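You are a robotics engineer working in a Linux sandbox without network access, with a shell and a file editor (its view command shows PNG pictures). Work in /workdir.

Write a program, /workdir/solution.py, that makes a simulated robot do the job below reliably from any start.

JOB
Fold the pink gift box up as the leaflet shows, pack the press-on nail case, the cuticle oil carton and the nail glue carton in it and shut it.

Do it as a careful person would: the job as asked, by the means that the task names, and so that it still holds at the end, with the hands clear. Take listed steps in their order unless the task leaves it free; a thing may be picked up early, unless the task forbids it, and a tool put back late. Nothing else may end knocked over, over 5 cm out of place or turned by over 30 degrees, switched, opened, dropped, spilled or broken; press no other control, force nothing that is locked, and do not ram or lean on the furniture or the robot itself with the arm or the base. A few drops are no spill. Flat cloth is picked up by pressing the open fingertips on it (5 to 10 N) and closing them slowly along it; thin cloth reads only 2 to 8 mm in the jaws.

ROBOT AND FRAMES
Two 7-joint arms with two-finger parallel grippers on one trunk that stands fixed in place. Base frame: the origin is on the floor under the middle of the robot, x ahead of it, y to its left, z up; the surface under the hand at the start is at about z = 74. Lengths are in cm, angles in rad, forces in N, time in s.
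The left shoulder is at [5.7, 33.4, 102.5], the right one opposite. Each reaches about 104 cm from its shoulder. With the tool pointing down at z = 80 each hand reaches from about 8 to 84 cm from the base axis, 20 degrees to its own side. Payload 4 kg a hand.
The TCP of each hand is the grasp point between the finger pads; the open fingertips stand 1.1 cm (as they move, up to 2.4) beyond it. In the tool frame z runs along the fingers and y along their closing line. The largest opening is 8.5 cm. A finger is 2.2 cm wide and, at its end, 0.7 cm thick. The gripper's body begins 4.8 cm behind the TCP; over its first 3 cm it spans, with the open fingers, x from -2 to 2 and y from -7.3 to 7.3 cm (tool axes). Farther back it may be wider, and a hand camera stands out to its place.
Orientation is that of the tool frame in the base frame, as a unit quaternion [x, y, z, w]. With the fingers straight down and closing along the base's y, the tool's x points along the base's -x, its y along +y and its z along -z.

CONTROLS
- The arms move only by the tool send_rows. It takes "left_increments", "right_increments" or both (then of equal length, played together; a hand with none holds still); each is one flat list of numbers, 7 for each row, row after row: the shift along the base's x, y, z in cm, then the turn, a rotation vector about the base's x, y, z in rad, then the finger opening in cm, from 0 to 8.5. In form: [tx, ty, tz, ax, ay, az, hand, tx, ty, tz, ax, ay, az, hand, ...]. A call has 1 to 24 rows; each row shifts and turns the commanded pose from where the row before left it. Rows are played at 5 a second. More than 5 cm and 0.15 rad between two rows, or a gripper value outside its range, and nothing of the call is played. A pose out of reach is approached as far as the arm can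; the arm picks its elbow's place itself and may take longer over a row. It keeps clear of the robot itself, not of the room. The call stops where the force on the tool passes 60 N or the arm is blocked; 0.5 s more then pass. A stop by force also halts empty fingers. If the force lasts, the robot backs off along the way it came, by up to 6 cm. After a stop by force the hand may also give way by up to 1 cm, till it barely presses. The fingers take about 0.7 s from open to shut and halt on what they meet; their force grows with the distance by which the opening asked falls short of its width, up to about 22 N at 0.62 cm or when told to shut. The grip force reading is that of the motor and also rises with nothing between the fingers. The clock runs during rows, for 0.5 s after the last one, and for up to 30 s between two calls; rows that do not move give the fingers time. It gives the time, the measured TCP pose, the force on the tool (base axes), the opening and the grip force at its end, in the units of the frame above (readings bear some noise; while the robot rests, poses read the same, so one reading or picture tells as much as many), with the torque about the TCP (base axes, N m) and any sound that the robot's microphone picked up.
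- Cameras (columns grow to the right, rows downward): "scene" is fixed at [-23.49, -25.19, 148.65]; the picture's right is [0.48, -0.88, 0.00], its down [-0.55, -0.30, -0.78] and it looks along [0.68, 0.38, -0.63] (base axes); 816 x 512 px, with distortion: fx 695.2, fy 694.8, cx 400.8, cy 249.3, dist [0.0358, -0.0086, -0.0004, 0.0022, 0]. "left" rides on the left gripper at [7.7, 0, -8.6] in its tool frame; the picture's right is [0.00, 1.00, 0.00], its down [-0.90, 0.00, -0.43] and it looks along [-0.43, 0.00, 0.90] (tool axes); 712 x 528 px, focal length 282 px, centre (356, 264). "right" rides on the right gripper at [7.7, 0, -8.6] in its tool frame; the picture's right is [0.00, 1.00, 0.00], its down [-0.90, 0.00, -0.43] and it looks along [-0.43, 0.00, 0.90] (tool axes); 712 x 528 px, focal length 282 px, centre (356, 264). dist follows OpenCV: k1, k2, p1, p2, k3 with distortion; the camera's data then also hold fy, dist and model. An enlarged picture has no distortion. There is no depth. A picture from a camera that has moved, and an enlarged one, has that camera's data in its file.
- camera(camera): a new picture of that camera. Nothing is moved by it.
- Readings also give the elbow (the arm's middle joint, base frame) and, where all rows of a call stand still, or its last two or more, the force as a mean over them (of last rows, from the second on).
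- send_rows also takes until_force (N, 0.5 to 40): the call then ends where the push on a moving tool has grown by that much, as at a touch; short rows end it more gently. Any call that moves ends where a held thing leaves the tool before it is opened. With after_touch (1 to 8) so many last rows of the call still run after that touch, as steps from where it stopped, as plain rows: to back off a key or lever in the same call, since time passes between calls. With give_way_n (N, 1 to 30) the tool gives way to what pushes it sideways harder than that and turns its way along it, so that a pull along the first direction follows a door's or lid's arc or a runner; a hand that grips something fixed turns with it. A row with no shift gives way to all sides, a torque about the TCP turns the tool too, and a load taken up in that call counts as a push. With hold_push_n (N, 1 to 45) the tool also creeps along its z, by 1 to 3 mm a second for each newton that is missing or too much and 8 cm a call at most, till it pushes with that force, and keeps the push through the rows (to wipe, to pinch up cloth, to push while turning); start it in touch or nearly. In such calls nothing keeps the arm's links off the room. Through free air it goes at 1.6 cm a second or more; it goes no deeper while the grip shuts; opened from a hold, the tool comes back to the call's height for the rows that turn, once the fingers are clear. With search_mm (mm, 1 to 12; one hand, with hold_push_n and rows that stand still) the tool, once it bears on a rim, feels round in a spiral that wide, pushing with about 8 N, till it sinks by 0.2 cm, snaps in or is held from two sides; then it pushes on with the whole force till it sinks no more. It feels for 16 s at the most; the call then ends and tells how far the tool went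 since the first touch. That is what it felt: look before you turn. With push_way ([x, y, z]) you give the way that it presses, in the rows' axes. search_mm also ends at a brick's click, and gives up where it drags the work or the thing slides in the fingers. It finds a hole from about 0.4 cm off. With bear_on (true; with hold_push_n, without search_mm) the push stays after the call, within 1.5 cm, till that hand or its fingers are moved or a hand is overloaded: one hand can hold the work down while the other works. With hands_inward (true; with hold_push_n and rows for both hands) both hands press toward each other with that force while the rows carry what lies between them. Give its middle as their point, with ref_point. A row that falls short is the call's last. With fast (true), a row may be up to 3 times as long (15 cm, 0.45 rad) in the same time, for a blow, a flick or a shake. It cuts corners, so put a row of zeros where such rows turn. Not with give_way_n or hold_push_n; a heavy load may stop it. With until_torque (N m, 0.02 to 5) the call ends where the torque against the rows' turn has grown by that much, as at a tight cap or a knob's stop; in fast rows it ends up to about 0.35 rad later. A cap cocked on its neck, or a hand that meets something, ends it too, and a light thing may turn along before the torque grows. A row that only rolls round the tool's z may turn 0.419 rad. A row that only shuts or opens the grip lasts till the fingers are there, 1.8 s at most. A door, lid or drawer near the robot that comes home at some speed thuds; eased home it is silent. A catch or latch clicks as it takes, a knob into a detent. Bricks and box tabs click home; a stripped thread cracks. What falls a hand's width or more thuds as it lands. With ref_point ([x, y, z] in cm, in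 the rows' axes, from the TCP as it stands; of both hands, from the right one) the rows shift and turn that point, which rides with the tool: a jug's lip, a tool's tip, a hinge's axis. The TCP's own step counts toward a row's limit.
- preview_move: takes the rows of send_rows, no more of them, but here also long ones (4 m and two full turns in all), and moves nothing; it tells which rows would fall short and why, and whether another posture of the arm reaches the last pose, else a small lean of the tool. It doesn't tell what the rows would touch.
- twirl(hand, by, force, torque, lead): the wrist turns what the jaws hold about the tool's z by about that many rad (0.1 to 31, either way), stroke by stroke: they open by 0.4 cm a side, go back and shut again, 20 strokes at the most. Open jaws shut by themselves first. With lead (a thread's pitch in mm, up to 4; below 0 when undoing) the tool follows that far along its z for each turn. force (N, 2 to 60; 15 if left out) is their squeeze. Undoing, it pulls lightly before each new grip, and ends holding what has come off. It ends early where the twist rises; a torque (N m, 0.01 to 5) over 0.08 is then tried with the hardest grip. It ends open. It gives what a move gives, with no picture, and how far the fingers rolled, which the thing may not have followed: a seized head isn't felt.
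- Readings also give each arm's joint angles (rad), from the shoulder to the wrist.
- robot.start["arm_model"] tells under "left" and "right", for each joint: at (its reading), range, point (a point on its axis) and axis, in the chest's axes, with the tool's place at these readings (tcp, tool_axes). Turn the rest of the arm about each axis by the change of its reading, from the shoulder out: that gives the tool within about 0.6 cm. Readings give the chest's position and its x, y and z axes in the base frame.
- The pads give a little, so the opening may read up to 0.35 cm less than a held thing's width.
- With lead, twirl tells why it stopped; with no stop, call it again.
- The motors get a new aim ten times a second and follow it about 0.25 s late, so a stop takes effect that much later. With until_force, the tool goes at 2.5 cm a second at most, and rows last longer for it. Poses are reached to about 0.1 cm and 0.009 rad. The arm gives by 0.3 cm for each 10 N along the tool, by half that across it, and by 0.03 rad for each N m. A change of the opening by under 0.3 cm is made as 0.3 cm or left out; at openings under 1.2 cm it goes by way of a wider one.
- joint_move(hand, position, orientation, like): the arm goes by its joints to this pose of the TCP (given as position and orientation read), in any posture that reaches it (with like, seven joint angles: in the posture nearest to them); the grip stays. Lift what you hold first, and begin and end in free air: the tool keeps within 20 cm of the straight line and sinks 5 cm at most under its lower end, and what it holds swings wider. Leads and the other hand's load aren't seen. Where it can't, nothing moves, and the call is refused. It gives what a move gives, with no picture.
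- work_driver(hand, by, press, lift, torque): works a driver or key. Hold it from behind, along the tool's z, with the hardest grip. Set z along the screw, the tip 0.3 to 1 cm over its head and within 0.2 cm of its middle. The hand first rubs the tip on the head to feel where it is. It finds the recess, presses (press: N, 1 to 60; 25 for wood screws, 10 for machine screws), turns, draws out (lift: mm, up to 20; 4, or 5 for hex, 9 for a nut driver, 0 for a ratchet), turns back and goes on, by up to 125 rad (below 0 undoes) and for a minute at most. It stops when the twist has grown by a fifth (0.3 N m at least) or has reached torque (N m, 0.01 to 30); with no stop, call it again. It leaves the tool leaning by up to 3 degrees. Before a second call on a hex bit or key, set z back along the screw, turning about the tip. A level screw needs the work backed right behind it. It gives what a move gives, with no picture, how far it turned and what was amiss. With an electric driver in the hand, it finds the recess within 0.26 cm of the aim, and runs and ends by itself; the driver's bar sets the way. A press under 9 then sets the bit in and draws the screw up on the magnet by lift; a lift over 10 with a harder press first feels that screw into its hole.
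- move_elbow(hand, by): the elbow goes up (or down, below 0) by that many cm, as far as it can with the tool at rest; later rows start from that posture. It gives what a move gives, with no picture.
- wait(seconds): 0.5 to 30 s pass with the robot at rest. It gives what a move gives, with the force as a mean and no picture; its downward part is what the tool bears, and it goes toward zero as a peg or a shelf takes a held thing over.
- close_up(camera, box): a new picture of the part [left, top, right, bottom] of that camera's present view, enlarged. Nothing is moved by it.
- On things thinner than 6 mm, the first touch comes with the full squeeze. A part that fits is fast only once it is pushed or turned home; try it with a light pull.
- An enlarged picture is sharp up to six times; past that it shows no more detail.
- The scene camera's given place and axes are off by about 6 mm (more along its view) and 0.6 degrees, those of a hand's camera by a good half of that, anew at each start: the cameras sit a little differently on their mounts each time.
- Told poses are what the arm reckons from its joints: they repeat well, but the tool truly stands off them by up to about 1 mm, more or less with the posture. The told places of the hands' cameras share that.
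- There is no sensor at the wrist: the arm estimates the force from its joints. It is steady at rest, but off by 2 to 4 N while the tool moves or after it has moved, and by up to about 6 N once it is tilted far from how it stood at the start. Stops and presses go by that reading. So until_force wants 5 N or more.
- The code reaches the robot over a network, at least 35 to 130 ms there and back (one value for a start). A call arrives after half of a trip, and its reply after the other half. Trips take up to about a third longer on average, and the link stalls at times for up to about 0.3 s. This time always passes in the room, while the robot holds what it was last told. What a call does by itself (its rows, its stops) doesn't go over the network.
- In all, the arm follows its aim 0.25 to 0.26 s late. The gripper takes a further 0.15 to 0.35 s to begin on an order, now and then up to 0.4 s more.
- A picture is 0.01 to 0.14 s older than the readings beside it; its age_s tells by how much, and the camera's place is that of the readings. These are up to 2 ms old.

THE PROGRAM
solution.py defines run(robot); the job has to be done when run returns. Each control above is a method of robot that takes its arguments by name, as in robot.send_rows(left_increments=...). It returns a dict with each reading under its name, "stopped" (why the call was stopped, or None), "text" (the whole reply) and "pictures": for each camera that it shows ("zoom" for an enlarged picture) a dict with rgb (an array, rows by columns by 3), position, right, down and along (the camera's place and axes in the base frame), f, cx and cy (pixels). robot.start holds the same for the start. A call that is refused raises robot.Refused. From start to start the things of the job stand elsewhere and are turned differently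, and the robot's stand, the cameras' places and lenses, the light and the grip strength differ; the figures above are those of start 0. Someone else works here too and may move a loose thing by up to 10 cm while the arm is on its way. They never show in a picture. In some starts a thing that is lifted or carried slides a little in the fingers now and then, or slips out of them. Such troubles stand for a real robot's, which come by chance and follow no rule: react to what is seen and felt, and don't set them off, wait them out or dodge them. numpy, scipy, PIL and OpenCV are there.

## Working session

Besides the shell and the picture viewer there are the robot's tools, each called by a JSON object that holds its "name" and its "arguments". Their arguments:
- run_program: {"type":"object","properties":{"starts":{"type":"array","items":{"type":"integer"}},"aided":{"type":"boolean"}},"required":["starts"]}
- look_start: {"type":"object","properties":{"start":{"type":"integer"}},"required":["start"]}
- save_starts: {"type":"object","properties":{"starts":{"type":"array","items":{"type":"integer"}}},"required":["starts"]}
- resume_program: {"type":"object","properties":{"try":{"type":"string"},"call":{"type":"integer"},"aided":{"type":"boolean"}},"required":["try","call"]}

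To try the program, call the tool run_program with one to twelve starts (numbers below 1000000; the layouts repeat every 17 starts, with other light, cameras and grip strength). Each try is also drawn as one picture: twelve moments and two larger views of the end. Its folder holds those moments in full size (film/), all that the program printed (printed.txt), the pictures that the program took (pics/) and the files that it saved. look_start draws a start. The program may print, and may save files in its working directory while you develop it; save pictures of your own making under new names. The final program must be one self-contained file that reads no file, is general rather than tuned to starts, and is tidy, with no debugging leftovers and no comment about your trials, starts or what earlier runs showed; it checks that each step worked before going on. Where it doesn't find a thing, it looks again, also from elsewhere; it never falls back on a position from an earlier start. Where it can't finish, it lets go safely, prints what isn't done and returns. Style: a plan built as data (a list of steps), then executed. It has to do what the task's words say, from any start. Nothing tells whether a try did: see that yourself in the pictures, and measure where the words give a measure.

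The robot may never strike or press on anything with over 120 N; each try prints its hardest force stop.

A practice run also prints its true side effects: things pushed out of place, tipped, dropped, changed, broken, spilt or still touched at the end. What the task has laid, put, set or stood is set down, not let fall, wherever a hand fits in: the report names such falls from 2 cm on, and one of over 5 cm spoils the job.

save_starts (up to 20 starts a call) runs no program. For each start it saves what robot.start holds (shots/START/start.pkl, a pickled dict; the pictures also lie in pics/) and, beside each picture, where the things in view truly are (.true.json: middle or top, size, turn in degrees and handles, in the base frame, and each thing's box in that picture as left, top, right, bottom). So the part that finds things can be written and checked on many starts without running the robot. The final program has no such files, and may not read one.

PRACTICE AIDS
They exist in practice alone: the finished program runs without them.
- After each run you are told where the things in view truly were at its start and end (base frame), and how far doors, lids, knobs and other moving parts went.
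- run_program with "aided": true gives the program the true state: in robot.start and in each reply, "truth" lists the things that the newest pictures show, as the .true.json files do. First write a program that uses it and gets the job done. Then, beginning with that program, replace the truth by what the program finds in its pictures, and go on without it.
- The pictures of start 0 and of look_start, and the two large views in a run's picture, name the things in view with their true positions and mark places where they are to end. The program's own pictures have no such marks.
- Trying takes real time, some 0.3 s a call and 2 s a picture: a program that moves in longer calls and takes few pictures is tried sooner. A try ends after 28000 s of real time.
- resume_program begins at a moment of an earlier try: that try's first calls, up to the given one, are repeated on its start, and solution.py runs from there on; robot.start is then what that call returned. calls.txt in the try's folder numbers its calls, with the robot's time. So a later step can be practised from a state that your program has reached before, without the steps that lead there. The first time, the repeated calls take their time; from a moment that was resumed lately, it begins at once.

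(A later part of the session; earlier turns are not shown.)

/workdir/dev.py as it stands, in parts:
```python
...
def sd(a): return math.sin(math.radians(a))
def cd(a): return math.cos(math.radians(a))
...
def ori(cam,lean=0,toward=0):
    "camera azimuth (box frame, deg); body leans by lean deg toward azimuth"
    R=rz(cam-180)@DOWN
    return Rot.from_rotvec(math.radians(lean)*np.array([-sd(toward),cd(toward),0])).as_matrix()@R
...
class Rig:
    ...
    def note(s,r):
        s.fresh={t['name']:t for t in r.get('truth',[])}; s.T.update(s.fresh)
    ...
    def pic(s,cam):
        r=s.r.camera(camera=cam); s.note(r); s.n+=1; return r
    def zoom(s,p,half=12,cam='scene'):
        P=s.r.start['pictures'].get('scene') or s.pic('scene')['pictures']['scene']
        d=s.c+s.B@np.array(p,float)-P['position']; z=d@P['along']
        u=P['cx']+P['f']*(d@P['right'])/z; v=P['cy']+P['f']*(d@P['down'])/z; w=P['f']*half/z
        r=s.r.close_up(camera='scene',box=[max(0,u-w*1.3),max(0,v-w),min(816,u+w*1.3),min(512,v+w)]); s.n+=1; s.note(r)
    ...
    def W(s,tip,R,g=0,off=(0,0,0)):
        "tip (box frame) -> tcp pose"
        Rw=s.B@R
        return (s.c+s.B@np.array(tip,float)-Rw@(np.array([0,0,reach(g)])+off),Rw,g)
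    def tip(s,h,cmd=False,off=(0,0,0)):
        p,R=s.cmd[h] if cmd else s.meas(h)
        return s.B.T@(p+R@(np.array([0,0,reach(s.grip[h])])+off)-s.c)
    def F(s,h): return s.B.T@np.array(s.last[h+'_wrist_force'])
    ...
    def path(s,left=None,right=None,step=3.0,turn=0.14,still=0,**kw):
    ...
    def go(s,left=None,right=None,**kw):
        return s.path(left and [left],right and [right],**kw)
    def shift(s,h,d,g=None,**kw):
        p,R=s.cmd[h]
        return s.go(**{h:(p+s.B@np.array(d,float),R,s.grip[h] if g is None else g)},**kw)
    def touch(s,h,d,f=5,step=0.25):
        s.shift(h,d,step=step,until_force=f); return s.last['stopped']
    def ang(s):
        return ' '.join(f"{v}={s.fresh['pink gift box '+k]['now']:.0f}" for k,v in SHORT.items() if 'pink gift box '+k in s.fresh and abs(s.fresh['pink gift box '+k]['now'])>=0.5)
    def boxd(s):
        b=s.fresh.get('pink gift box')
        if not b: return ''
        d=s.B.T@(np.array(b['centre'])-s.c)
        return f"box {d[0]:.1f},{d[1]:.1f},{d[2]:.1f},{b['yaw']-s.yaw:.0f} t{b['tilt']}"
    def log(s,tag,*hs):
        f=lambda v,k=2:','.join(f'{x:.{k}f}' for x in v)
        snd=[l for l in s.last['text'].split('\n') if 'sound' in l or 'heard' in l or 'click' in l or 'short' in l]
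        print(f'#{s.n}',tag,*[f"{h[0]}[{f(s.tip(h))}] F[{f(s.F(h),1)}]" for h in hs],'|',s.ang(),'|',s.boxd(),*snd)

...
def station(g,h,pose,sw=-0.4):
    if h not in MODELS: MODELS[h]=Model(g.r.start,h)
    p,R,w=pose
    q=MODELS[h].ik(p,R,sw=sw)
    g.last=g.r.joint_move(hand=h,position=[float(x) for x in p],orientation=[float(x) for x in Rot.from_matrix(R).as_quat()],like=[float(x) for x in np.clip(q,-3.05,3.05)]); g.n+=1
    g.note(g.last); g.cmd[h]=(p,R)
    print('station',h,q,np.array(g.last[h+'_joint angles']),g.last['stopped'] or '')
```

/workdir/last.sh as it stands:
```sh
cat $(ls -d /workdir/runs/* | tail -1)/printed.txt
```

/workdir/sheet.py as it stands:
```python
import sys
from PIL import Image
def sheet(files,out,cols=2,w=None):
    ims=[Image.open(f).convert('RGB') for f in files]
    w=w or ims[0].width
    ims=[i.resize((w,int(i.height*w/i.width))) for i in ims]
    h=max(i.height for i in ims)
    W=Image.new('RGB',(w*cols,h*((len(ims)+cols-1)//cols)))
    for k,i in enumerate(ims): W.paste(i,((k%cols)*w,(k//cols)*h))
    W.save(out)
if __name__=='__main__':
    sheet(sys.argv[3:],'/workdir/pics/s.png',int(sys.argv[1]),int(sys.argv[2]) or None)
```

{"name": "run_program", "arguments": {"starts": [11], "aided": true}}

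```text
start 11: the program ran to its end; ended at 102 s after 71 calls; force stops 0; side effects: none; picture: runs/009_start11/film.png
truly, at the start (base frame, cm): pink gift box middle [37.3, 3.8, 74.1], turned -98.0 degrees; press-on nail case middle [46.6, -30.1, 75.6], turned 156.0 degrees; pink gift box inside top [37.5, 3.8, 74.3], turned -98.0 degrees; cuticle oil carton middle [39.3, -26.8, 75.8], turned 66.0 degrees; nail glue carton middle [33.1, -24.0, 75.6], turned 66.0 degrees; pink gift box left lid wing middle [54.8, 10.7, 74.1], turned to 0.0 degrees (shut 90.0, open 0.0); pink gift box lid middle [53.3, 1.6, 74.1], turned to -0.0 degrees (shut 90.0, open 0.0); pink gift box left back ear middle [46.9, 12.9, 74.1], turned to 0.0 degrees (shut 90.0, open 0.0); pink gift box back wall middle [45.5, 2.7, 74.1], turned to -0.0 degrees (shut 90.0, open 0.0); pink gift box lid flap middle [60.5, 0.5, 74.1], turned to 0.0 degrees (shut 90.0, open 0.0); pink gift box right lid wing middle [52.2, -7.7, 74.1], turned to 0.0 degrees (shut 90.0, open 0.0); pink gift box left side middle [38.7, 14.0, 74.1], turned to 0.0 degrees (shut 90.0, open 0.0); pink gift box right back ear middle [44.0, -7.5, 74.1], turned to 0.0 degrees (shut 90.0, open 0.0); pink gift box right side middle [35.8, -6.4, 74.1], turned to 0.0 degrees (shut 90.0, open 0.0); pink gift box left front ear middle [30.3, 15.2, 74.1], turned to -0.0 degrees (shut 90.0, open 0.0); pink gift box front wall middle [29.0, 5.0, 74.1], turned to -0.0 degrees (shut 90.0, open 0.0)
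truly, at the end (base frame, cm): pink gift box middle [37.3, 3.9, 74.1], turned -98.0 degrees; press-on nail case middle [46.6, -30.1, 75.6], turned 156.0 degrees; pink gift box inside top [37.5, 3.9, 74.3], turned -98.0 degrees; cuticle oil carton middle [39.3, -26.8, 75.8], turned 66.0 degrees; nail glue carton middle [33.1, -24.0, 75.6], turned 66.0 degrees; pink gift box left side middle [38.8, 14.1, 74.2], turned to 1.3 degrees (shut 90.0, open 0.0); pink gift box left back ear middle [47.0, 12.9, 74.2], turned to 0.1 degrees (shut 90.0, open 0.0); pink gift box left front ear middle [30.4, 15.4, 74.2], turned to 0.0 degrees (shut 90.0, open 0.0); pink gift box front wall middle [29.1, 5.1, 74.2], turned to 0.1 degrees (shut 90.0, open 0.0); pink gift box back wall middle [45.5, 2.7, 74.2], turned to 0.0 degrees (shut 90.0, open 0.0); pink gift box wall top middle [26.6, 5.5, 74.2], turned to -0.0 degrees (shut 90.0, open 0.0); pink gift box right side middle [35.8, -6.3, 74.2], turned to 0.4 degrees (shut 90.0, open 0.0); pink gift box inner wall middle [24.2, 5.9, 74.2], turned to -0.0 degrees (shut 90.0, open 0.0); pink gift box right back ear middle [44.0, -7.5, 74.2], turned to 0.1 degrees (shut 90.0, open 0.0); pink gift box right front ear middle [27.4, -5.0, 74.2], turned to -0.0 degrees (shut 90.0, open 0.0); pink gift box left lid wing middle [54.9, 10.7, 74.2], turned to 0.1 degrees (shut 90.0, open 0.0)
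truly, parts that move: pink gift box left lid wing turns from 90 (shut) to 0 (open) degrees: 0 at the start, 0 to 0.1 on the way, 0.1 at the end; pink gift box lid turns from 90 (shut) to 0 (open) degrees: -0 at the start, -0 to -0 on the way, -0 at the end; pink gift box left back ear turns from 90 (shut) to 0 (open) degrees: 0 at the start, 0 to 0.1 on the way, 0.1 at the end; pink gift box back wall turns from 90 (shut) to 0 (open) degrees: -0 at the start, -0 to 0.8 on the way, 0 at the end; pink gift box lid flap turns from 90 (shut) to 0 (open) degrees: 0 at the start, 0 to 0 on the way, 0 at the end; pink gift box right lid wing turns from 90 (shut) to 0 (open) degrees: 0 at the start, 0 to 0 on the way, -0 at the end; pink gift box left side turns from 90 (shut) to 0 (open) degrees: 0 at the start, 0 to 2.4 on the way, 1.3 at the end; pink gift box right back ear turns from 90 (shut) to 0 (open) degrees: 0 at the start, 0 to 0.1 on the way, 0.1 at the end
28.71, -21.3, 135.92] [0.497, 0.656, -0.227, 2.094, 0.339, 0.426, -1.133]
[13.   -0.08] [13.08  0.02] x13.0 [ 3.36 -0.94  1.7 ] Ls=1 box -0.1,-0.0,0.1,0 t0
[12.7  -0.08] [12.75  0.01] x12.7 [ 2.69 -0.43  2.2 ] Ls=1 box -0.1,-0.0,0.1,0 t0
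[12.5  -0.08] [12.63 -0.  ] x12.5 [ 2.98 -1.1   3.1 ] Ls=1 box -0.1,-0.0,0.1,0 t0
[12.4  -0.08] [12.42  0.01] x12.4 [ 2.75 -1.63  2.2 ] Ls=1 box -0.1,-0.0,0.1,0 t0
[12.3  -0.08] [12.39  0.01] x12.3 [ 2.78 -1.12  2.7 ] Ls=1 box -0.1,-0.0,0.1,0 t0
[12.2  -0.08] [12.37  0.01] x12.2 [ 4.14 -1.44  2.8 ] Ls=1 box -0.1,-0.0,0.1,0 t0
[12.1  -0.08] [12.35  0.01] x12.1 [ 5.16 -0.79  2.9 ] Ls=1 box -0.1,-0.0,0.1,0 t0
[12.09  0.25] [12.32  0.15] a3 [ 4.34  0.   -0.9 ] Ls=1 Rs=2 box -0.1,-0.0,0.1,0 t0
[12.08  0.48] [12.3   0.32] a6 [ 4.01 -1.25 -0.7 ] Ls=1 Rs=4 box -0.1,-0.0,0.1,0 t0
[12.03  0.78] [12.29  0.6 ] a10 [ 5.72 -1.22 -1.3 ] Ls=1 Rs=7 box -0.1,-0.0,0.2,0 t0
[11.84  1.51] [11.84  1.45] a20 [ 2.37 -1.08  0.5 ] Ls=1 box -0.1,-0.0,0.1,0 t0
[11.52  2.2 ] [11.49  2.13] a30 [3.17 1.15 0.7 ] Ls=1 box -0.1,-0.0,0.1,0 t0
#44 released r[14.07,-0.01,2.10] F[1.3,0.6,-0.1] | Ls=1 | box -0.1,-0.0,0.1,0 t0
station right [ 0.37  0.42 -0.4   1.97  0.17  0.74 -1.  ] [ 0.39  0.41 -0.37  1.97  0.15  0.74 -0.98] 
#52 held l[-5.07,-0.02,0.59] F[-0.7,0.0,13.9] | Ls=1 | box -0.1,-0.0,0.1,0 t0
inner 0.0547538278952544 [33.21, 31.41, 134.59] [28.89, -20.8, 135.61] [0.511, 0.667, -0.229, 2.077, 0.258, 0.37, -1.068]
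[13.   -0.05] [13.09  0.06] x13.0 [4.54 0.03 1.7 ] Ls=1 box -0.1,-0.0,0.1,0 t0
[12.7  -0.05] [12.77  0.04] x12.7 [4.12 0.17 3.4 ] Ls=1 box -0.1,-0.0,0.1,0 t0
[12.5  -0.05] [12.59  0.04] x12.5 [ 4.82 -0.53  3.5 ] Ls=1 box -0.1,-0.0,0.1,0 t0
[12.4  -0.05] [12.41  0.05] x12.4 [ 4.66 -0.86  3.4 ] Ls=1 box -0.1,-0.0,0.1,0 t0
[12.3  -0.05] [12.29  0.05] x12.3 [ 4.51 -1.18  3.6 ] Ls=1 box -0.1,-0.0,0.1,0 t0
[12.2  -0.05] [12.25  0.05] x12.2 [ 5.89 -1.7   3.4 ] Ls=1 box -0.1,-0.0,0.1,0 t0
[12.1  -0.05] [12.26  0.03] x12.1 [ 6.5  -1.71  3.5 ] Ls=1 box -0.1,-0.0,0.1,0 t0
[12.09  0.28] [12.24  0.15] a3 [ 5.81 -1.81  0.2 ] Ls=1 Rs=2 box -0.1,-0.0,0.1,0 t0
[12.08  0.51] [12.23  0.36] a6 [ 6.08 -1.57 -0.9 ] Ls=1 Rs=4 box -0.1,-0.0,0.1,0 t0
[12.03  0.81] [12.1   0.75] a10 [ 2.91 -2.01 -0.5 ] Ls=1 box -0.1,-0.0,0.1,0 t0
[11.84  1.54] [11.83  1.54] a20 [ 1.65 -0.98 -0.2 ] Ls=1 box -0.1,-0.0,0.1,0 t0
[11.52  2.23] [11.47  2.17] a30 [ 2.42 -1.38  0.1 ] Ls=1 box -0.1,-0.0,0.1,0 t0
#66 released r[11.04,-0.06,2.34] F[1.5,-1.5,-0.2] | Ls=1 | box -0.1,-0.0,0.1,0 t0
```

```bash
cd /workdir; sh last.sh | head -32 | cut -c1-150; python3 sheet.py 3 600 $(ls -d runs/* | tail -1)/pics/*zoom.png
```

```text
station left [ 0.03  0.36 -0.4   2.01 -0.3   0.73 -1.61] [ 0.04  0.35 -0.38  2.01 -0.32  0.73 -1.59] 
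station right [ 0.34  0.4  -0.4   2.    0.21  0.79 -2.58] [ 0.36  0.39 -0.38  2.    0.2   0.78 -2.57] 
#8 held l[-5.01,0.06,0.59] F[-0.5,-1.9,13.8] |  | box 0.0,0.0,0.1,0 t0
narrow 0.022797454457347044 [33.31, 31.5, 134.5] [28.71, -21.61, 136.01] [0.487, 0.651, -0.22, 2.107, 0.323, 0.415, -2.674]
[13.   -0.08] [13.01  0.01] x13.0 [3.69 0.32 3.4 ]  box 0.0,0.0,0.1,0 t0
[12.7  -0.08] [12.71  0.03] x12.7 [ 3.72 -0.59  3.3 ]  box 0.0,0.0,0.1,0 t0
[12.5  -0.08] [12.49  0.05] x12.5 [ 3.12 -1.38  3.1 ]  box 0.0,0.0,0.1,0 t0
[12.4  -0.08] [12.42  0.01] x12.4 [ 3.98 -1.76  3.8 ]  box 0.0,0.0,0.1,0 t0
[12.3  -0.08] [12.41  0.01] x12.3 [ 5.77 -1.51  4.2 ]  box 0.0,0.0,0.1,0 t0
[12.2  -0.08] [12.41  0.01] x12.2 [ 6.79 -0.86  4.2 ]  box 0.0,0.0,0.1,0 t0
[12.1  -0.08] [12.41  0.01] x12.1 [ 9.01 -0.85  4.9 ]  box 0.0,0.0,0.1,0 t0
[12.09  0.25] [12.41  0.1 ] a3 [ 7.39 -0.88 -0.3 ] Rs=1 box 0.0,0.0,0.1,0 t0
[12.08  0.48] [12.37  0.31] a6 [ 5.26 -1.48 -1.3 ] Rs=4 box 0.0,0.0,0.1,0 t0
[12.03  0.78] [12.33  0.6 ] a10 [ 5.5  -1.04 -2.2 ] Rs=7 box -0.1,-0.0,0.2,0 t0
[11.84  1.51] [12.28  1.3 ] a20 [ 5.36 -1.47 -0.4 ] Ls=2 Rs=9 bw=1 box -0.1,-0.0,0.4,0 t2
[11.52  2.2 ] [12.09  1.93] a30 [ 9.71 -0.86  0.1 ] Ls=2 Rs=14 bw=1 box -0.2,-0.0,0.5,0 t2
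#22 released r[14.52,-0.05,2.13] F[2.1,-1.3,1.4] | Ls=1 | box -0.1,-0.0,0.1,0 t0
station right [ 0.36  0.4  -0.4   1.98  0.22  0.79 -1.02] [ 0.37  0.4  -0.38  1.98  0.21  0.79 -1.01] 
#30 held l[-5.04,0.00,0.59] F[0.7,-1.4,15.6] | Ls=1 | box -0.1,-0.0,0.1,0 t0
back 0.02038918095615827 [33.21, 31.49, 134.52] [28.71, -21.3, 135.92] [0.497, 0.656, -0.227, 2.094, 0.339, 0.426, -1.133]
[13.   -0.08] [13.08  0.02] x13.0 [ 3.36 -0.94  1.7 ] Ls=1 box -0.1,-0.0,0.1,0 t0
[12.7  -0.08] [12.75  0.01] x12.7 [ 2.69 -0.43  2.2 ] Ls=1 box -0.1,-0.0,0.1,0 t0
[12.5  -0.08] [12.63 -0.  ] x12.5 [ 2.98 -1.1   3.1 ] Ls=1 box -0.1,-0.0,0.1,0 t0
[12.4  -0.08] [12.42  0.01] x12.4 [ 2.75 -1.63  2.2 ] Ls=1 box -0.1,-0.0,0.1,0 t0
[12.3  -0.08] [12.39  0.01] x12.3 [ 2.78 -1.12  2.7 ] Ls=1 box -0.1,-0.0,0.1,0 t0
[12.2  -0.08] [12.37  0.01] x12.2 [ 4.14 -1.44  2.8 ] Ls=1 box -0.1,-0.0,0.1,0 t0
[12.1  -0.08] [12.35  0.01] x12.1 [ 5.16 -0.79  2.9 ] Ls=1 box -0.1,-0.0,0.1,0 t0
[12.09  0.25] [12.32  0.15] a3 [ 4.34  0.   -0.9 ] Ls=1 Rs=2 box -0.1,-0.0,0.1,0 t0
[12.08  0.48] [12.3   0.32] a6 [ 4.01 -1.25 -0.7 ] Ls=1 Rs=4 box -0.1,-0.0,0.1,0 t0
[12.03  0.78] [12.29  0.6 ] a10 [ 5.72 -1.22 -1.3 ] Ls=1 Rs=7 box -0.1,-0.0,0.2,0 t0
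[11.84  1.51] [11.84  1.45] a20 [ 2.37 -1.08  0.5 ] Ls=1 box -0.1,-0.0,0.1,0 t0
[11.52  2.2 ] [11.49  2.13] a30 [3.17 1.15 0.7 ] Ls=1 box -0.1,-0.0,0.1,0 t0
```

View /workdir/pics/s.png

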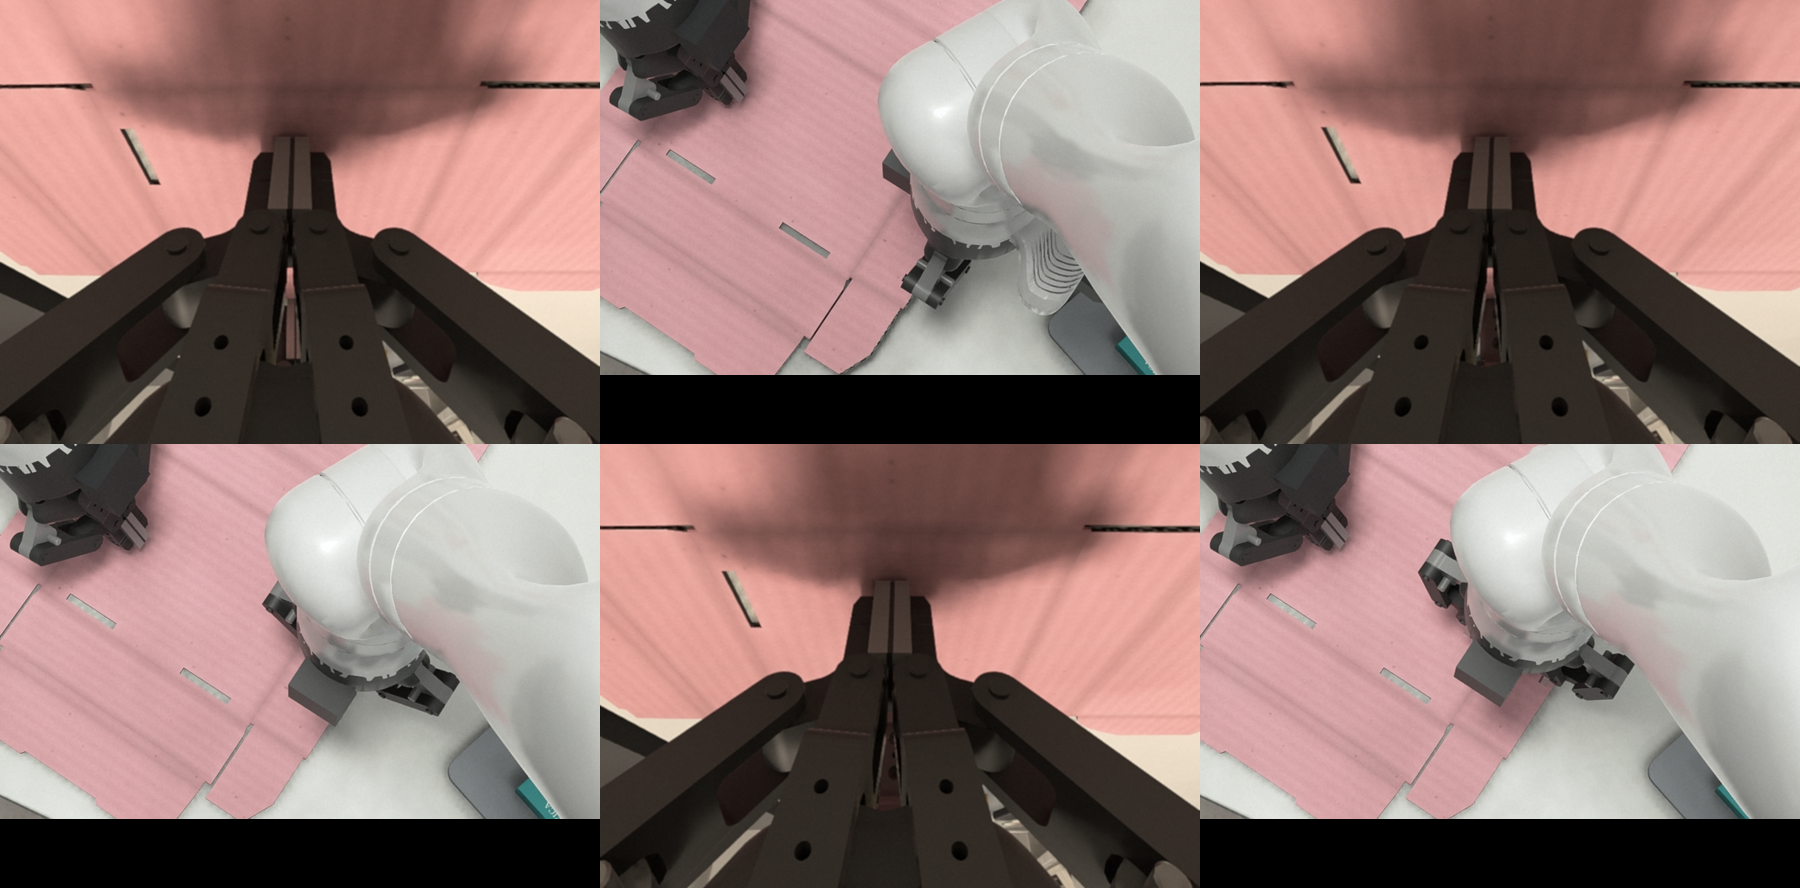

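```bash
cd /workdir; cat > solution.py <<'EOF'
from sys import path; path.insert(0,'/workdir')
from dev import *
def run(robot):
    g=Rig(robot)
    H=ori(180,28,180)
    station(g,'left',g.W([-6,0,15],H),sw=-0.1)
    g.pic('scene')
    R,w,off=ori(0,2,0),0,(-1.1,0,0)
    station(g,'right',g.W([13.5,0,12],R,w,off))
    g.go(right=g.W([13.5,0,6],R,w,off),still=3)
    g.go(left=g.W([1,0,1.5],H),right=g.W([13.3,0,1],R,w,off))
    g.touch('right',[0,0,-2]); z0=g.tip('right',off=off)[2]
    g.touch('left',[0,0,-2]); g.shift('left',[0,0,-0.8]); g.log('held','left')
    print(z0,g.last['left_elbow'],g.last['right_elbow'],g.last['right_joint angles'])
    def lg(t): print(g.tip('right',True,off)[::2],g.tip('right',False,off)[::2],t,g.F('right'),g.ang(),g.boxd(),g.F('left'))
    for x in (12.7,12.1):
        g.go(right=g.W([x,0,z0-0.1],R,w,off),step=0.1,still=2); lg(f'x{x}')
    L=3.95
    for a in (5,10,20,30,40,50,60):
        g.go(right=g.W([8.15+L*cd(a),0,z0+0.1+L*sd(a)],R,w,off),step=0.2,still=2); lg(f'a{a}')
    g.zoom([8,0,2])
    g.shift('right',[3,0,0]); g.log('released','right')
    R=ori(0,10,0)
    g.go(right=g.W([13.5,0,2.5],R,w,off))
    for x in (10,9,8.3,7.6,7,6.5,6):
        g.go(right=g.W([x,0,2.5],R,w,off),step=0.5,still=2); lg(f'x{x}')
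        g.go(right=g.W([12.5,0,2.5],R,w,off),step=1,still=2); lg(f'   rel')
    for i in range(3):
        g.last=robot.wait(seconds=10); g.note(g.last); g.log('wait')
    g.zoom([8,0,2])
EOF
```

```text
(no output)
```

{"name": "run_program", "arguments": {"starts": [11], "aided": true}}

```text
start 11: the program ran to its end; ended at 106 s after 38 calls; force stops 0; side effects: nail box is still touched; picture: runs/010_start11/film.png
truly, at the start (base frame, cm): pink gift box middle [37.3, 3.8, 74.1], turned -98.0 degrees; press-on nail case middle [46.6, -30.1, 75.6], turned 156.0 degrees; pink gift box inside top [37.5, 3.8, 74.3], turned -98.0 degrees; cuticle oil carton middle [39.3, -26.8, 75.8], turned 66.0 degrees; nail glue carton middle [33.1, -24.0, 75.6], turned 66.0 degrees; pink gift box left lid wing middle [54.8, 10.7, 74.1], turned to 0.0 degrees (shut 90.0, open 0.0); pink gift box lid middle [53.3, 1.6, 74.1], turned to -0.0 degrees (shut 90.0, open 0.0); pink gift box left back ear middle [46.9, 12.9, 74.1], turned to 0.0 degrees (shut 90.0, open 0.0); pink gift box back wall middle [45.5, 2.7, 74.1], turned to -0.0 degrees (shut 90.0, open 0.0); pink gift box lid flap middle [60.5, 0.5, 74.1], turned to 0.0 degrees (shut 90.0, open 0.0); pink gift box right lid wing middle [52.2, -7.7, 74.1], turned to 0.0 degrees (shut 90.0, open 0.0); pink gift box left side middle [38.7, 14.0, 74.1], turned to 0.0 degrees (shut 90.0, open 0.0); pink gift box right back ear middle [44.0, -7.5, 74.1], turned to 0.0 degrees (shut 90.0, open 0.0); pink gift box right side middle [35.8, -6.4, 74.1], turned to 0.0 degrees (shut 90.0, open 0.0); pink gift box left front ear middle [30.3, 15.2, 74.1], turned to -0.0 degrees (shut 90.0, open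 0.0); pink gift box front wall middle [29.0, 5.0, 74.1], turned to -0.0 degrees (shut 90.0, open 0.0)
truly, at the end (base frame, cm): pink gift box middle [37.3, 3.8, 74.1], turned -98.0 degrees; press-on nail case middle [46.6, -30.1, 75.6], turned 156.0 degrees; pink gift box inside top [37.5, 3.7, 74.3], turned -98.0 degrees; cuticle oil carton middle [39.3, -26.8, 75.8], turned 66.0 degrees; nail glue carton middle [33.1, -24.0, 75.6], turned 66.0 degrees; pink gift box right side middle [35.9, -6.5, 74.2], turned to 0.5 degrees (shut 90.0, open 0.0); pink gift box back wall middle [45.6, 2.6, 74.1], turned to 0.1 degrees (shut 90.0, open 0.0); pink gift box front wall middle [29.1, 4.9, 74.1], turned to 0.0 degrees (shut 90.0, open 0.0); pink gift box right front ear middle [27.4, -5.3, 74.2], turned to -0.0 degrees (shut 90.0, open 0.0); pink gift box right back ear middle [44.1, -7.6, 74.2], turned to 0.0 degrees (shut 90.0, open 0.0); pink gift box left side middle [38.7, 14.0, 74.2], turned to 0.1 degrees (shut 90.0, open 0.0); pink gift box wall top middle [26.6, 5.3, 74.2], turned to -0.0 degrees (shut 90.0, open 0.0); pink gift box left back ear middle [46.9, 12.8, 74.2], turned to 0.1 degrees (shut 90.0, open 0.0); pink gift box inner wall middle [24.2, 5.6, 74.2], turned to -0.0 degrees (shut 90.0, open 0.0); pink gift box left front ear middle [30.3, 15.1, 74.2], turned to -0.0 degrees (shut 90.0, open 0.0); pink gift box lid middle [53.3, 1.5, 74.2], turned to -0.1 degrees (shut 90.0, open 0.0)
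truly, parts that move: pink gift box left lid wing turns from 90 (shut) to 0 (open) degrees: 0 at the start, 0 to 0 on the way, 0 at the end; pink gift box lid turns from 90 (shut) to 0 (open) degrees: -0 at the start, -0.1 to -0 on the way, -0.1 at the end; pink gift box left back ear turns from 90 (shut) to 0 (open) degrees: 0 at the start, 0 to 0.1 on the way, 0.1 at the end; pink gift box back wall turns from 90 (shut) to 0 (open) degrees: -0 at the start, -0 to 0.1 on the way, 0.1 at the end; pink gift box lid flap turns from 90 (shut) to 0 (open) degrees: 0 at the start, 0 to 0 on the way, 0 at the end; pink gift box right lid wing turns from 90 (shut) to 0 (open) degrees: 0 at the start, 0 to 0 on the way, 0 at the end; pink gift box left side turns from 90 (shut) to 0 (open) degrees: 0 at the start, 0 to 0.1 on the way, 0.1 at the end; pink gift box right back ear turns from 90 (shut) to 0 (open) degrees: 0 at the start, 0 to 0 on the way, 0 at the end
 29.0, 133.29] [28.7, -22.32, 136.19] [0.464, 0.644, -0.227, 2.133, 0.312, 0.372, -2.646]
[12.7  -0.01] [12.82  0.1 ] x12.7 [ 5.07 -0.9   2.6 ]  box 0.0,0.0,0.1,0 t0 [-0.65 -1.1  20.  ]
[12.1  -0.01] [12.4   0.08] x12.1 [ 7.47 -0.67  3.7 ]  box 0.0,0.0,0.1,0 t0 [-0.84 -1.23 20.3 ]
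[12.08  0.53] [12.37  0.45] a5 [ 7.04  0.89 -2.3 ] Rs=5 box 0.0,0.0,0.1,0 t0 [-0.72 -1.31 20.2 ]
[12.04  0.88] [12.09  0.89] a10 [ 1.54 -0.19  0.4 ] Rs=0 box 0.0,0.0,0.1,0 t0 [-0.84 -1.23 20.3 ]
[11.86  1.54] [11.87  1.57] a20 [ 2.19 -0.5  -1.8 ] Rs=0 box 0.0,0.0,0.1,0 t0 [-0.57 -0.99 20.2 ]
[11.57  2.17] [11.62  2.25] a30 [ 2.19 -1.21 -0.5 ] Rs=0 box 0.0,0.0,0.1,0 t0 [-0.54 -1.19 20.1 ]
[11.18  2.73] [11.25  2.81] a40 [ 1.12 -0.75 -0.1 ] Rs=0 box 0.0,0.0,0.1,0 t0 [-0.47 -0.97 20.1 ]
[10.69  3.22] [10.77  3.3 ] a50 [ 0.27 -1.17  0.7 ] Rs=0 box 0.0,0.0,0.1,0 t0 [-0.57 -0.99 20.1 ]
[10.13  3.61] [10.18  3.67] a60 [ 0.15 -0.38  2.5 ] Rs=0 box 0.0,0.0,0.1,0 t0 [-0.57 -0.99 20.2 ]
#19 released r[14.25,-0.08,3.71] F[1.3,0.4,1.9] | Rs=0 | box 0.0,0.0,0.1,0 t0
[10.   2.5] [10.01  2.57] x10 [ 2.6  -0.54 -0.6 ] Rs=0 box 0.0,0.0,0.1,0 t0 [-0.24 -1.14 20.3 ]
[12.5  2.5] [12.5   2.56]    rel [ 0.58 -0.52  0.4 ] Rs=0 box 0.0,0.0,0.1,0 t0 [-0.47 -0.97 20.1 ]
[9.  2.5] [9.04 2.57] x9 [0.91 0.03 0.5 ] Rs=0 box 0.0,0.0,0.1,0 t0 [-0.47 -0.97 20.1 ]
[12.5  2.5] [12.5   2.58]    rel [ 0.97 -0.47 -0.1 ] Rs=0 box 0.0,0.0,0.1,0 t0 [-0.17 -0.93 20.1 ]
[8.3 2.5] [8.35 2.5 ] x8.3 [ 2.   -2.04 -1.3 ] Rs=0 box 0.0,0.0,0.1,0 t0 [-0.31 -0.65 20.1 ]
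[12.5  2.5] [12.54  2.56]    rel [-0.52  0.13 -1.1 ] Rs=0 box 0.0,0.0,0.1,0 t0 [-0.27 -0.95 20.  ]
[7.6 2.5] [7.63 2.54] x7.6 [ 2.18 -0.4   0.5 ] Rs=0 box 0.0,0.0,0.1,0 t0 [-0.21 -0.64 20.  ]
[12.5  2.5] [12.43  2.55]    rel [-0.3  -0.04  0.5 ] Rs=0 box 0.0,0.0,0.1,0 t0 [-0.27 -0.95 20.1 ]
[7.  2.5] [6.92 2.54] x7 [ 2.05 -1.63  0.7 ] Rs=0 box 0.0,0.0,0.1,0 t0 [-0.19 -0.83 20.  ]
[12.5  2.5] [12.43  2.61]    rel [ 1.92 -0.74  1.3 ] Rs=0 box 0.0,0.0,0.1,0 t0 [-0.11 -0.62 20.1 ]
[6.5 2.5] [6.39 2.56] x6.5 [ 0.8  -2.11  0.3 ] Rs=0 box 0.0,0.0,0.1,0 t0 [-0.03 -0.51 20.  ]
[12.5  2.5] [12.34  2.58]    rel [ 1.86 -1.05 -0.2 ] Rs=0 box 0.0,0.0,0.1,0 t0 [-0.11 -0.62 19.7 ]
[6.  2.5] [5.78 2.54] x6 [ 2.12 -0.   -0.6 ] Rs=0 box 0.0,0.0,0.1,0 t0 [ 0.1  -0.69 19.9 ]
[12.5  2.5] [12.26  2.62]    rel [-0.28  0.57  1.3 ] Rs=0 box 0.0,0.0,0.1,0 t0 [-0.   -0.71 20.  ]
#34 wait | Rs=0 | box 0.0,0.0,0.1,0 t0
#34 wait | Rs=0 | box 0.0,0.0,0.1,0 t0
#34 wait | Rs=0 | box 0.0,0.0,0.1,0 t0
```

```bash
cd /workdir; cat > solution.py <<'EOF'
from sys import path; path.insert(0,'/workdir')
from dev import *
def run(robot):
    g=Rig(robot)
    H=ori(180,28,180)
    station(g,'left',g.W([-6,0,15],H),sw=-0.1)
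    g.pic('scene')
    R,w,off=ori(0,0,0),0,(-1.1,0,0)
    station(g,'right',g.W([13.5,0,12],R,w,off))
    g.go(right=g.W([13.5,0,6],R,w,off),still=3)
    g.go(left=g.W([1,0,1.5],H),right=g.W([13.3,0,1],R,w,off))
    g.touch('right',[0,0,-2]); z0=g.tip('right',off=off)[2]
    g.touch('left',[0,0,-2]); g.shift('left',[0,0,-1.1]); g.log('held','left')
    def lg(t): print(g.tip('right',True,off)[::2],g.tip('right',False,off)[::2],t,g.F('right'),g.ang(),g.boxd())
    for L,lean in ((3.95,0),(3.7,0),(3.7,-2),(3.4,0),(3.4,-2)):
        R=ori(0,lean,0)
        g.go(right=g.W([13.3,0,z0-0.1],R,w,off),step=0.5,still=2); lg(f'start {L} {lean}')
        g.go(right=g.W([8.15+L,0,z0-0.1],R,w,off),step=0.3,still=2); lg('push')
        g.path(right=[g.W([8.15+L*cd(a),0,z0+L*sd(a)],R,w,off) for a in range(4,41,4)],still=2); lg('a40')
        if g.T['pink gift box right side']['now']>15: break
        g.go(right=g.W([13.5,0,2],R,w,off))
    g.path(right=[g.W([8.15+L*cd(a),0,z0+L*sd(a)],R,w,off) for a in range(45,61,5)],still=2); lg('a60')
    g.zoom([8,0,2])
    g.shift('right',[3,0,0]); g.log('released','right')
    R=ori(0,10,0)
    g.go(right=g.W([13.5,0,2.0],R,w,off))
    for x in (9,8.3,7.6,7,6.5,6):
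        g.go(right=g.W([x,0,2.0],R,w,off),step=0.5,still=2); lg(f'x{x}')
        g.go(right=g.W([12.5,0,2.0],R,w,off),step=1,still=2); lg(f'   rel')
    for i in range(3):
        g.last=robot.wait(seconds=10); g.note(g.last); g.log('wait')
    g.zoom([8,0,2])
EOF
```

```text
(no output)
```

{"name": "run_program", "arguments": {"starts": [11], "aided": true}}

```text
start 11: the program ran to its end; ended at 102 s after 35 calls; force stops 0; side effects: nail box is still touched; picture: runs/011_start11/film.png
truly, at the start (base frame, cm): pink gift box middle [37.3, 3.8, 74.1], turned -98.0 degrees; press-on nail case middle [46.6, -30.1, 75.6], turned 156.0 degrees; pink gift box inside top [37.5, 3.8, 74.3], turned -98.0 degrees; cuticle oil carton middle [39.3, -26.8, 75.8], turned 66.0 degrees; nail glue carton middle [33.1, -24.0, 75.6], turned 66.0 degrees; pink gift box left lid wing middle [54.8, 10.7, 74.1], turned to 0.0 degrees (shut 90.0, open 0.0); pink gift box lid middle [53.3, 1.6, 74.1], turned to -0.0 degrees (shut 90.0, open 0.0); pink gift box left back ear middle [46.9, 12.9, 74.1], turned to 0.0 degrees (shut 90.0, open 0.0); pink gift box back wall middle [45.5, 2.7, 74.1], turned to -0.0 degrees (shut 90.0, open 0.0); pink gift box lid flap middle [60.5, 0.5, 74.1], turned to 0.0 degrees (shut 90.0, open 0.0); pink gift box right lid wing middle [52.2, -7.7, 74.1], turned to 0.0 degrees (shut 90.0, open 0.0); pink gift box left side middle [38.7, 14.0, 74.1], turned to 0.0 degrees (shut 90.0, open 0.0); pink gift box right back ear middle [44.0, -7.5, 74.1], turned to 0.0 degrees (shut 90.0, open 0.0); pink gift box right side middle [35.8, -6.4, 74.1], turned to 0.0 degrees (shut 90.0, open 0.0); pink gift box left front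 ear middle [30.3, 15.2, 74.1], turned to -0.0 degrees (shut 90.0, open 0.0); pink gift box front wall middle [29.0, 5.0, 74.1], turned to -0.0 degrees (shut 90.0, open 0.0)
truly, at the end (base frame, cm): pink gift box middle [38.0, 6.8, 74.1], turned -100.0 degrees; press-on nail case middle [46.6, -30.1, 75.6], turned 156.0 degrees; pink gift box inside top [38.2, 6.8, 74.3], turned -100.0 degrees; cuticle oil carton middle [39.3, -26.8, 75.8], turned 66.0 degrees; nail glue carton middle [33.1, -24.0, 75.6], turned 66.0 degrees; pink gift box right side middle [36.2, -3.2, 74.8], turned to 18.4 degrees (shut 90.0, open 0.0); pink gift box back wall middle [46.2, 5.3, 74.1], turned to 0.1 degrees (shut 90.0, open 0.0); pink gift box front wall middle [29.8, 8.3, 74.2], turned to 0.1 degrees (shut 90.0, open 0.0); pink gift box right back ear middle [44.3, -4.7, 74.8], turned to 0.1 degrees (shut 90.0, open 0.0); pink gift box right front ear middle [27.8, -1.7, 74.8], turned to -0.0 degrees (shut 90.0, open 0.0); pink gift box wall top middle [27.3, 8.7, 74.2], turned to -0.0 degrees (shut 90.0, open 0.0); pink gift box left side middle [39.8, 17.0, 74.2], turned to 0.1 degrees (shut 90.0, open 0.0); pink gift box inner wall middle [24.9, 9.2, 74.2], turned to -0.0 degrees (shut 90.0, open 0.0); pink gift box left back ear middle [47.9, 15.4, 74.2], turned to 0.1 degrees (shut 90.0, open 0.0); pink gift box left front ear middle [31.4, 18.5, 74.2], turned to 0.0 degrees (shut 90.0, open 0.0); pink gift box lid middle [53.9, 3.9, 74.2], turned to -0.1 degrees (shut 90.0, open 0.0)
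truly, parts that move: pink gift box left lid wing turns from 90 (shut) to 0 (open) degrees: 0 at the start, 0 to 0 on the way, 0 at the end; pink gift box lid turns from 90 (shut) to 0 (open) degrees: -0 at the start, -0.1 to -0 on the way, -0.1 at the end; pink gift box left back ear turns from 90 (shut) to 0 (open) degrees: 0 at the start, 0 to 0.1 on the way, 0.1 at the end; pink gift box back wall turns from 90 (shut) to 0 (open) degrees: -0 at the start, -0 to 0.2 on the way, 0.1 at the end; pink gift box lid flap turns from 90 (shut) to 0 (open) degrees: 0 at the start, 0 to 0 on the way, 0 at the end; pink gift box right lid wing turns from 90 (shut) to 0 (open) degrees: 0 at the start, 0 to 0 on the way, 0 at the end; pink gift box left side turns from 90 (shut) to 0 (open) degrees: 0 at the start, 0 to 0.1 on the way, 0.1 at the end; pink gift box right back ear turns from 90 (shut) to 0 (open) degrees: 0 at the start, 0 to 0.1 on the way, 0.1 at the end
station left [ 0.14  0.35 -0.1   2.07 -0.66  0.79 -1.18] [ 0.17  0.35 -0.07  2.07 -0.68  0.8  -1.15] 
station right [ 0.34  0.4  -0.4   2.    0.21  0.79 -2.58] [ 0.35  0.39 -0.39  2.    0.2   0.79 -2.57] 
#8 held l[1.00,0.01,0.73] F[-2.0,-2.9,24.7] |  | box 0.0,0.0,0.1,0 t0
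[13.3  -0.07] [13.29  0.02] start 3.95 0 [1.52 1.42 3.2 ]  box 0.0,0.0,0.1,0 t0
[12.1  -0.07] [12.42  0.01] push [ 6.84 -0.55  5.6 ]  box 0.0,0.0,0.1,0 t0
[11.18  2.57] [11.13  2.65] a40 [ 0.55 -1.03 -1.  ]  box 0.0,0.0,0.1,0 t0
[13.3  -0.07] [13.28  0.03] start 3.7 0 [1.77 1.06 0.3 ]  box 0.0,0.0,0.1,0 t0
[11.85 -0.07] [12.4   0.02] push [13.04 -0.09  6.7 ]  box 0.0,0.0,0.1,0 t0
[10.98  2.41] [11.75  2.35] a40 [13.86 -1.59  3.6 ] Rs=33 box 0.0,0.0,0.1,0 t0
[10.    3.23] [10.61  3.58] a60 [13.93 -2.08 12.4 ] Rs=55 box 0.0,0.0,0.1,0 t0
#18 released r[14.03,0.02,3.22] F[1.5,-0.1,0.4] | Rs=24 | box 0.0,0.0,0.1,0 t0
[9. 2.] [10.7   2.47] x9 [32.27 -1.12 17.9 ] Rs=32 box -1.0,0.2,0.1,-1 t0
[12.5  2. ] [12.38  2.08]    rel [ 0.94 -1.69  0.7 ] Rs=25 box -0.7,0.1,0.1,-1 t0
[8.3 2. ] [9.96 2.51] x8.3 [31.71  0.01 19.8 ] Rs=33 box -1.6,0.2,0.1,-1 t0
[12.5  2. ] [12.42  2.06]    rel [-0.18 -0.13  0.1 ] Rs=25 box -1.4,0.2,0.1,-1 t0
[7.6 2. ] [9.28 2.38] x7.6 [32.6  -0.57 15.7 ] Rs=31 box -2.5,0.3,0.1,-2 t0
[12.5  2. ] [12.37  2.09]    rel [-1.23 -0.58  0.2 ] Rs=25 box -2.1,0.2,0.1,-2 t0
[7. 2.] [8.63 2.42] x7 [34.16 -1.66 18.6 ] Rs=32 box -3.1,0.3,0.1,-2 t0
[12.5  2. ] [12.33  2.08]    rel [ 2.76 -0.93 -0.2 ] Rs=25 box -2.8,0.2,0.1,-2 t0
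[6.5 2. ] [8.11 2.44] x6.5 [31.85 -0.98 18.6 ] Rs=32 box -3.6,0.3,0.1,-2 t0
[12.5  2. ] [12.24  2.08]    rel [-0.86  0.38  0.2 ] Rs=25 box -3.3,0.2,0.1,-2 t0
[6. 2.] [5.7  2.04] x6 [ 1.48 -1.21 -0.3 ] Rs=18 box -3.3,0.2,0.1,-2 t0
[12.5  2. ] [12.21  2.1 ]    rel [ 1.62 -1.49 -0.1 ] Rs=18 box -3.3,0.2,0.1,-2 t0
#31 wait | Rs=18 | box -3.2,0.3,0.1,-2 t0
#31 wait | Rs=18 | box -3.1,0.3,0.1,-2 t0
#31 wait | Rs=18 | box -3.1,0.3,0.1,-2 t0
```

```bash
cd /workdir; cat > solution.py <<'EOF'
from sys import path; path.insert(0,'/workdir')
from dev import *
def run(robot):
    g=Rig(robot)
    H=ori(180,28,180)
    station(g,'left',g.W([-6,0,15],H),sw=-0.1)
    g.pic('scene')
    R,w,off=ori(0,0,0),0,(-1.1,0,0)
    station(g,'right',g.W([13.5,0,12],R,w,off))
    g.go(right=g.W([13.5,0,6],R,w,off),still=3)
    g.go(left=g.W([0,0,1.5],H),right=g.W([13.3,0,1],R,w,off))
    g.touch('right',[0,0,-2]); z0=g.tip('right',off=off)[2]
    g.touch('left',[0,0,-2]); g.shift('left',[0,0,-1.1]); g.log('held','left')
    def lg(t): print(g.tip('right',True,off)[::2],g.tip('right',False,off)[::2],t,g.F('right'),g.ang(),g.boxd(),g.n)
    L=3.6
    g.go(right=g.W([13.3,0,z0-0.1],R,w,off),step=0.5,still=2)
    g.go(right=g.W([8.15+L,0,z0-0.1],R,w,off),step=0.3,still=2); lg('push')
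    g.path(right=[g.W([8.15+L*cd(a),0,z0+L*sd(a)],R,w,off) for a in range(4,41,4)],still=2); lg('a40')
    g.path(right=[g.W([8.15+(L+0.1)*cd(a),0,z0+(L+0.1)*sd(a)],R,w,off) for a in range(45,71,5)],still=2); lg('a70')
    g.shift('right',[3,0,0]); g.log('released','right')
    R=ori(0,20,0)
    g.go(right=g.W([13.5,0,3],R,w,off))
    def at(a,r=3.0): return g.W([8.15+r*cd(a)+0.15*sd(a),0,0.15+r*sd(a)-0.15*cd(a)],R,w,off)
    def wait(t):
        g.last=robot.wait(seconds=t); g.note(g.last); lg(f'wait {t}')
    g.go(right=g.W([13.5,0,1],R,w,off)); lg('under')
    a0=20
    for a,t in ((70,0),(80,0),(90,0),(90,5),(90,25),(90,0),(90,0),(100,0),(110,0),(120,0),(120,10)):
        g.path(right=[at(b) for b in np.linspace(a0,a,8)],still=2); lg(f'a{a}')
        if t: wait(t)
        g.path(right=[at(b) for b in np.linspace(a,a0,8)],still=2); lg(f'    rel')
    wait(10);wait(30)
    g.zoom([8,0,2])
EOF
```

```text
(no output)
```

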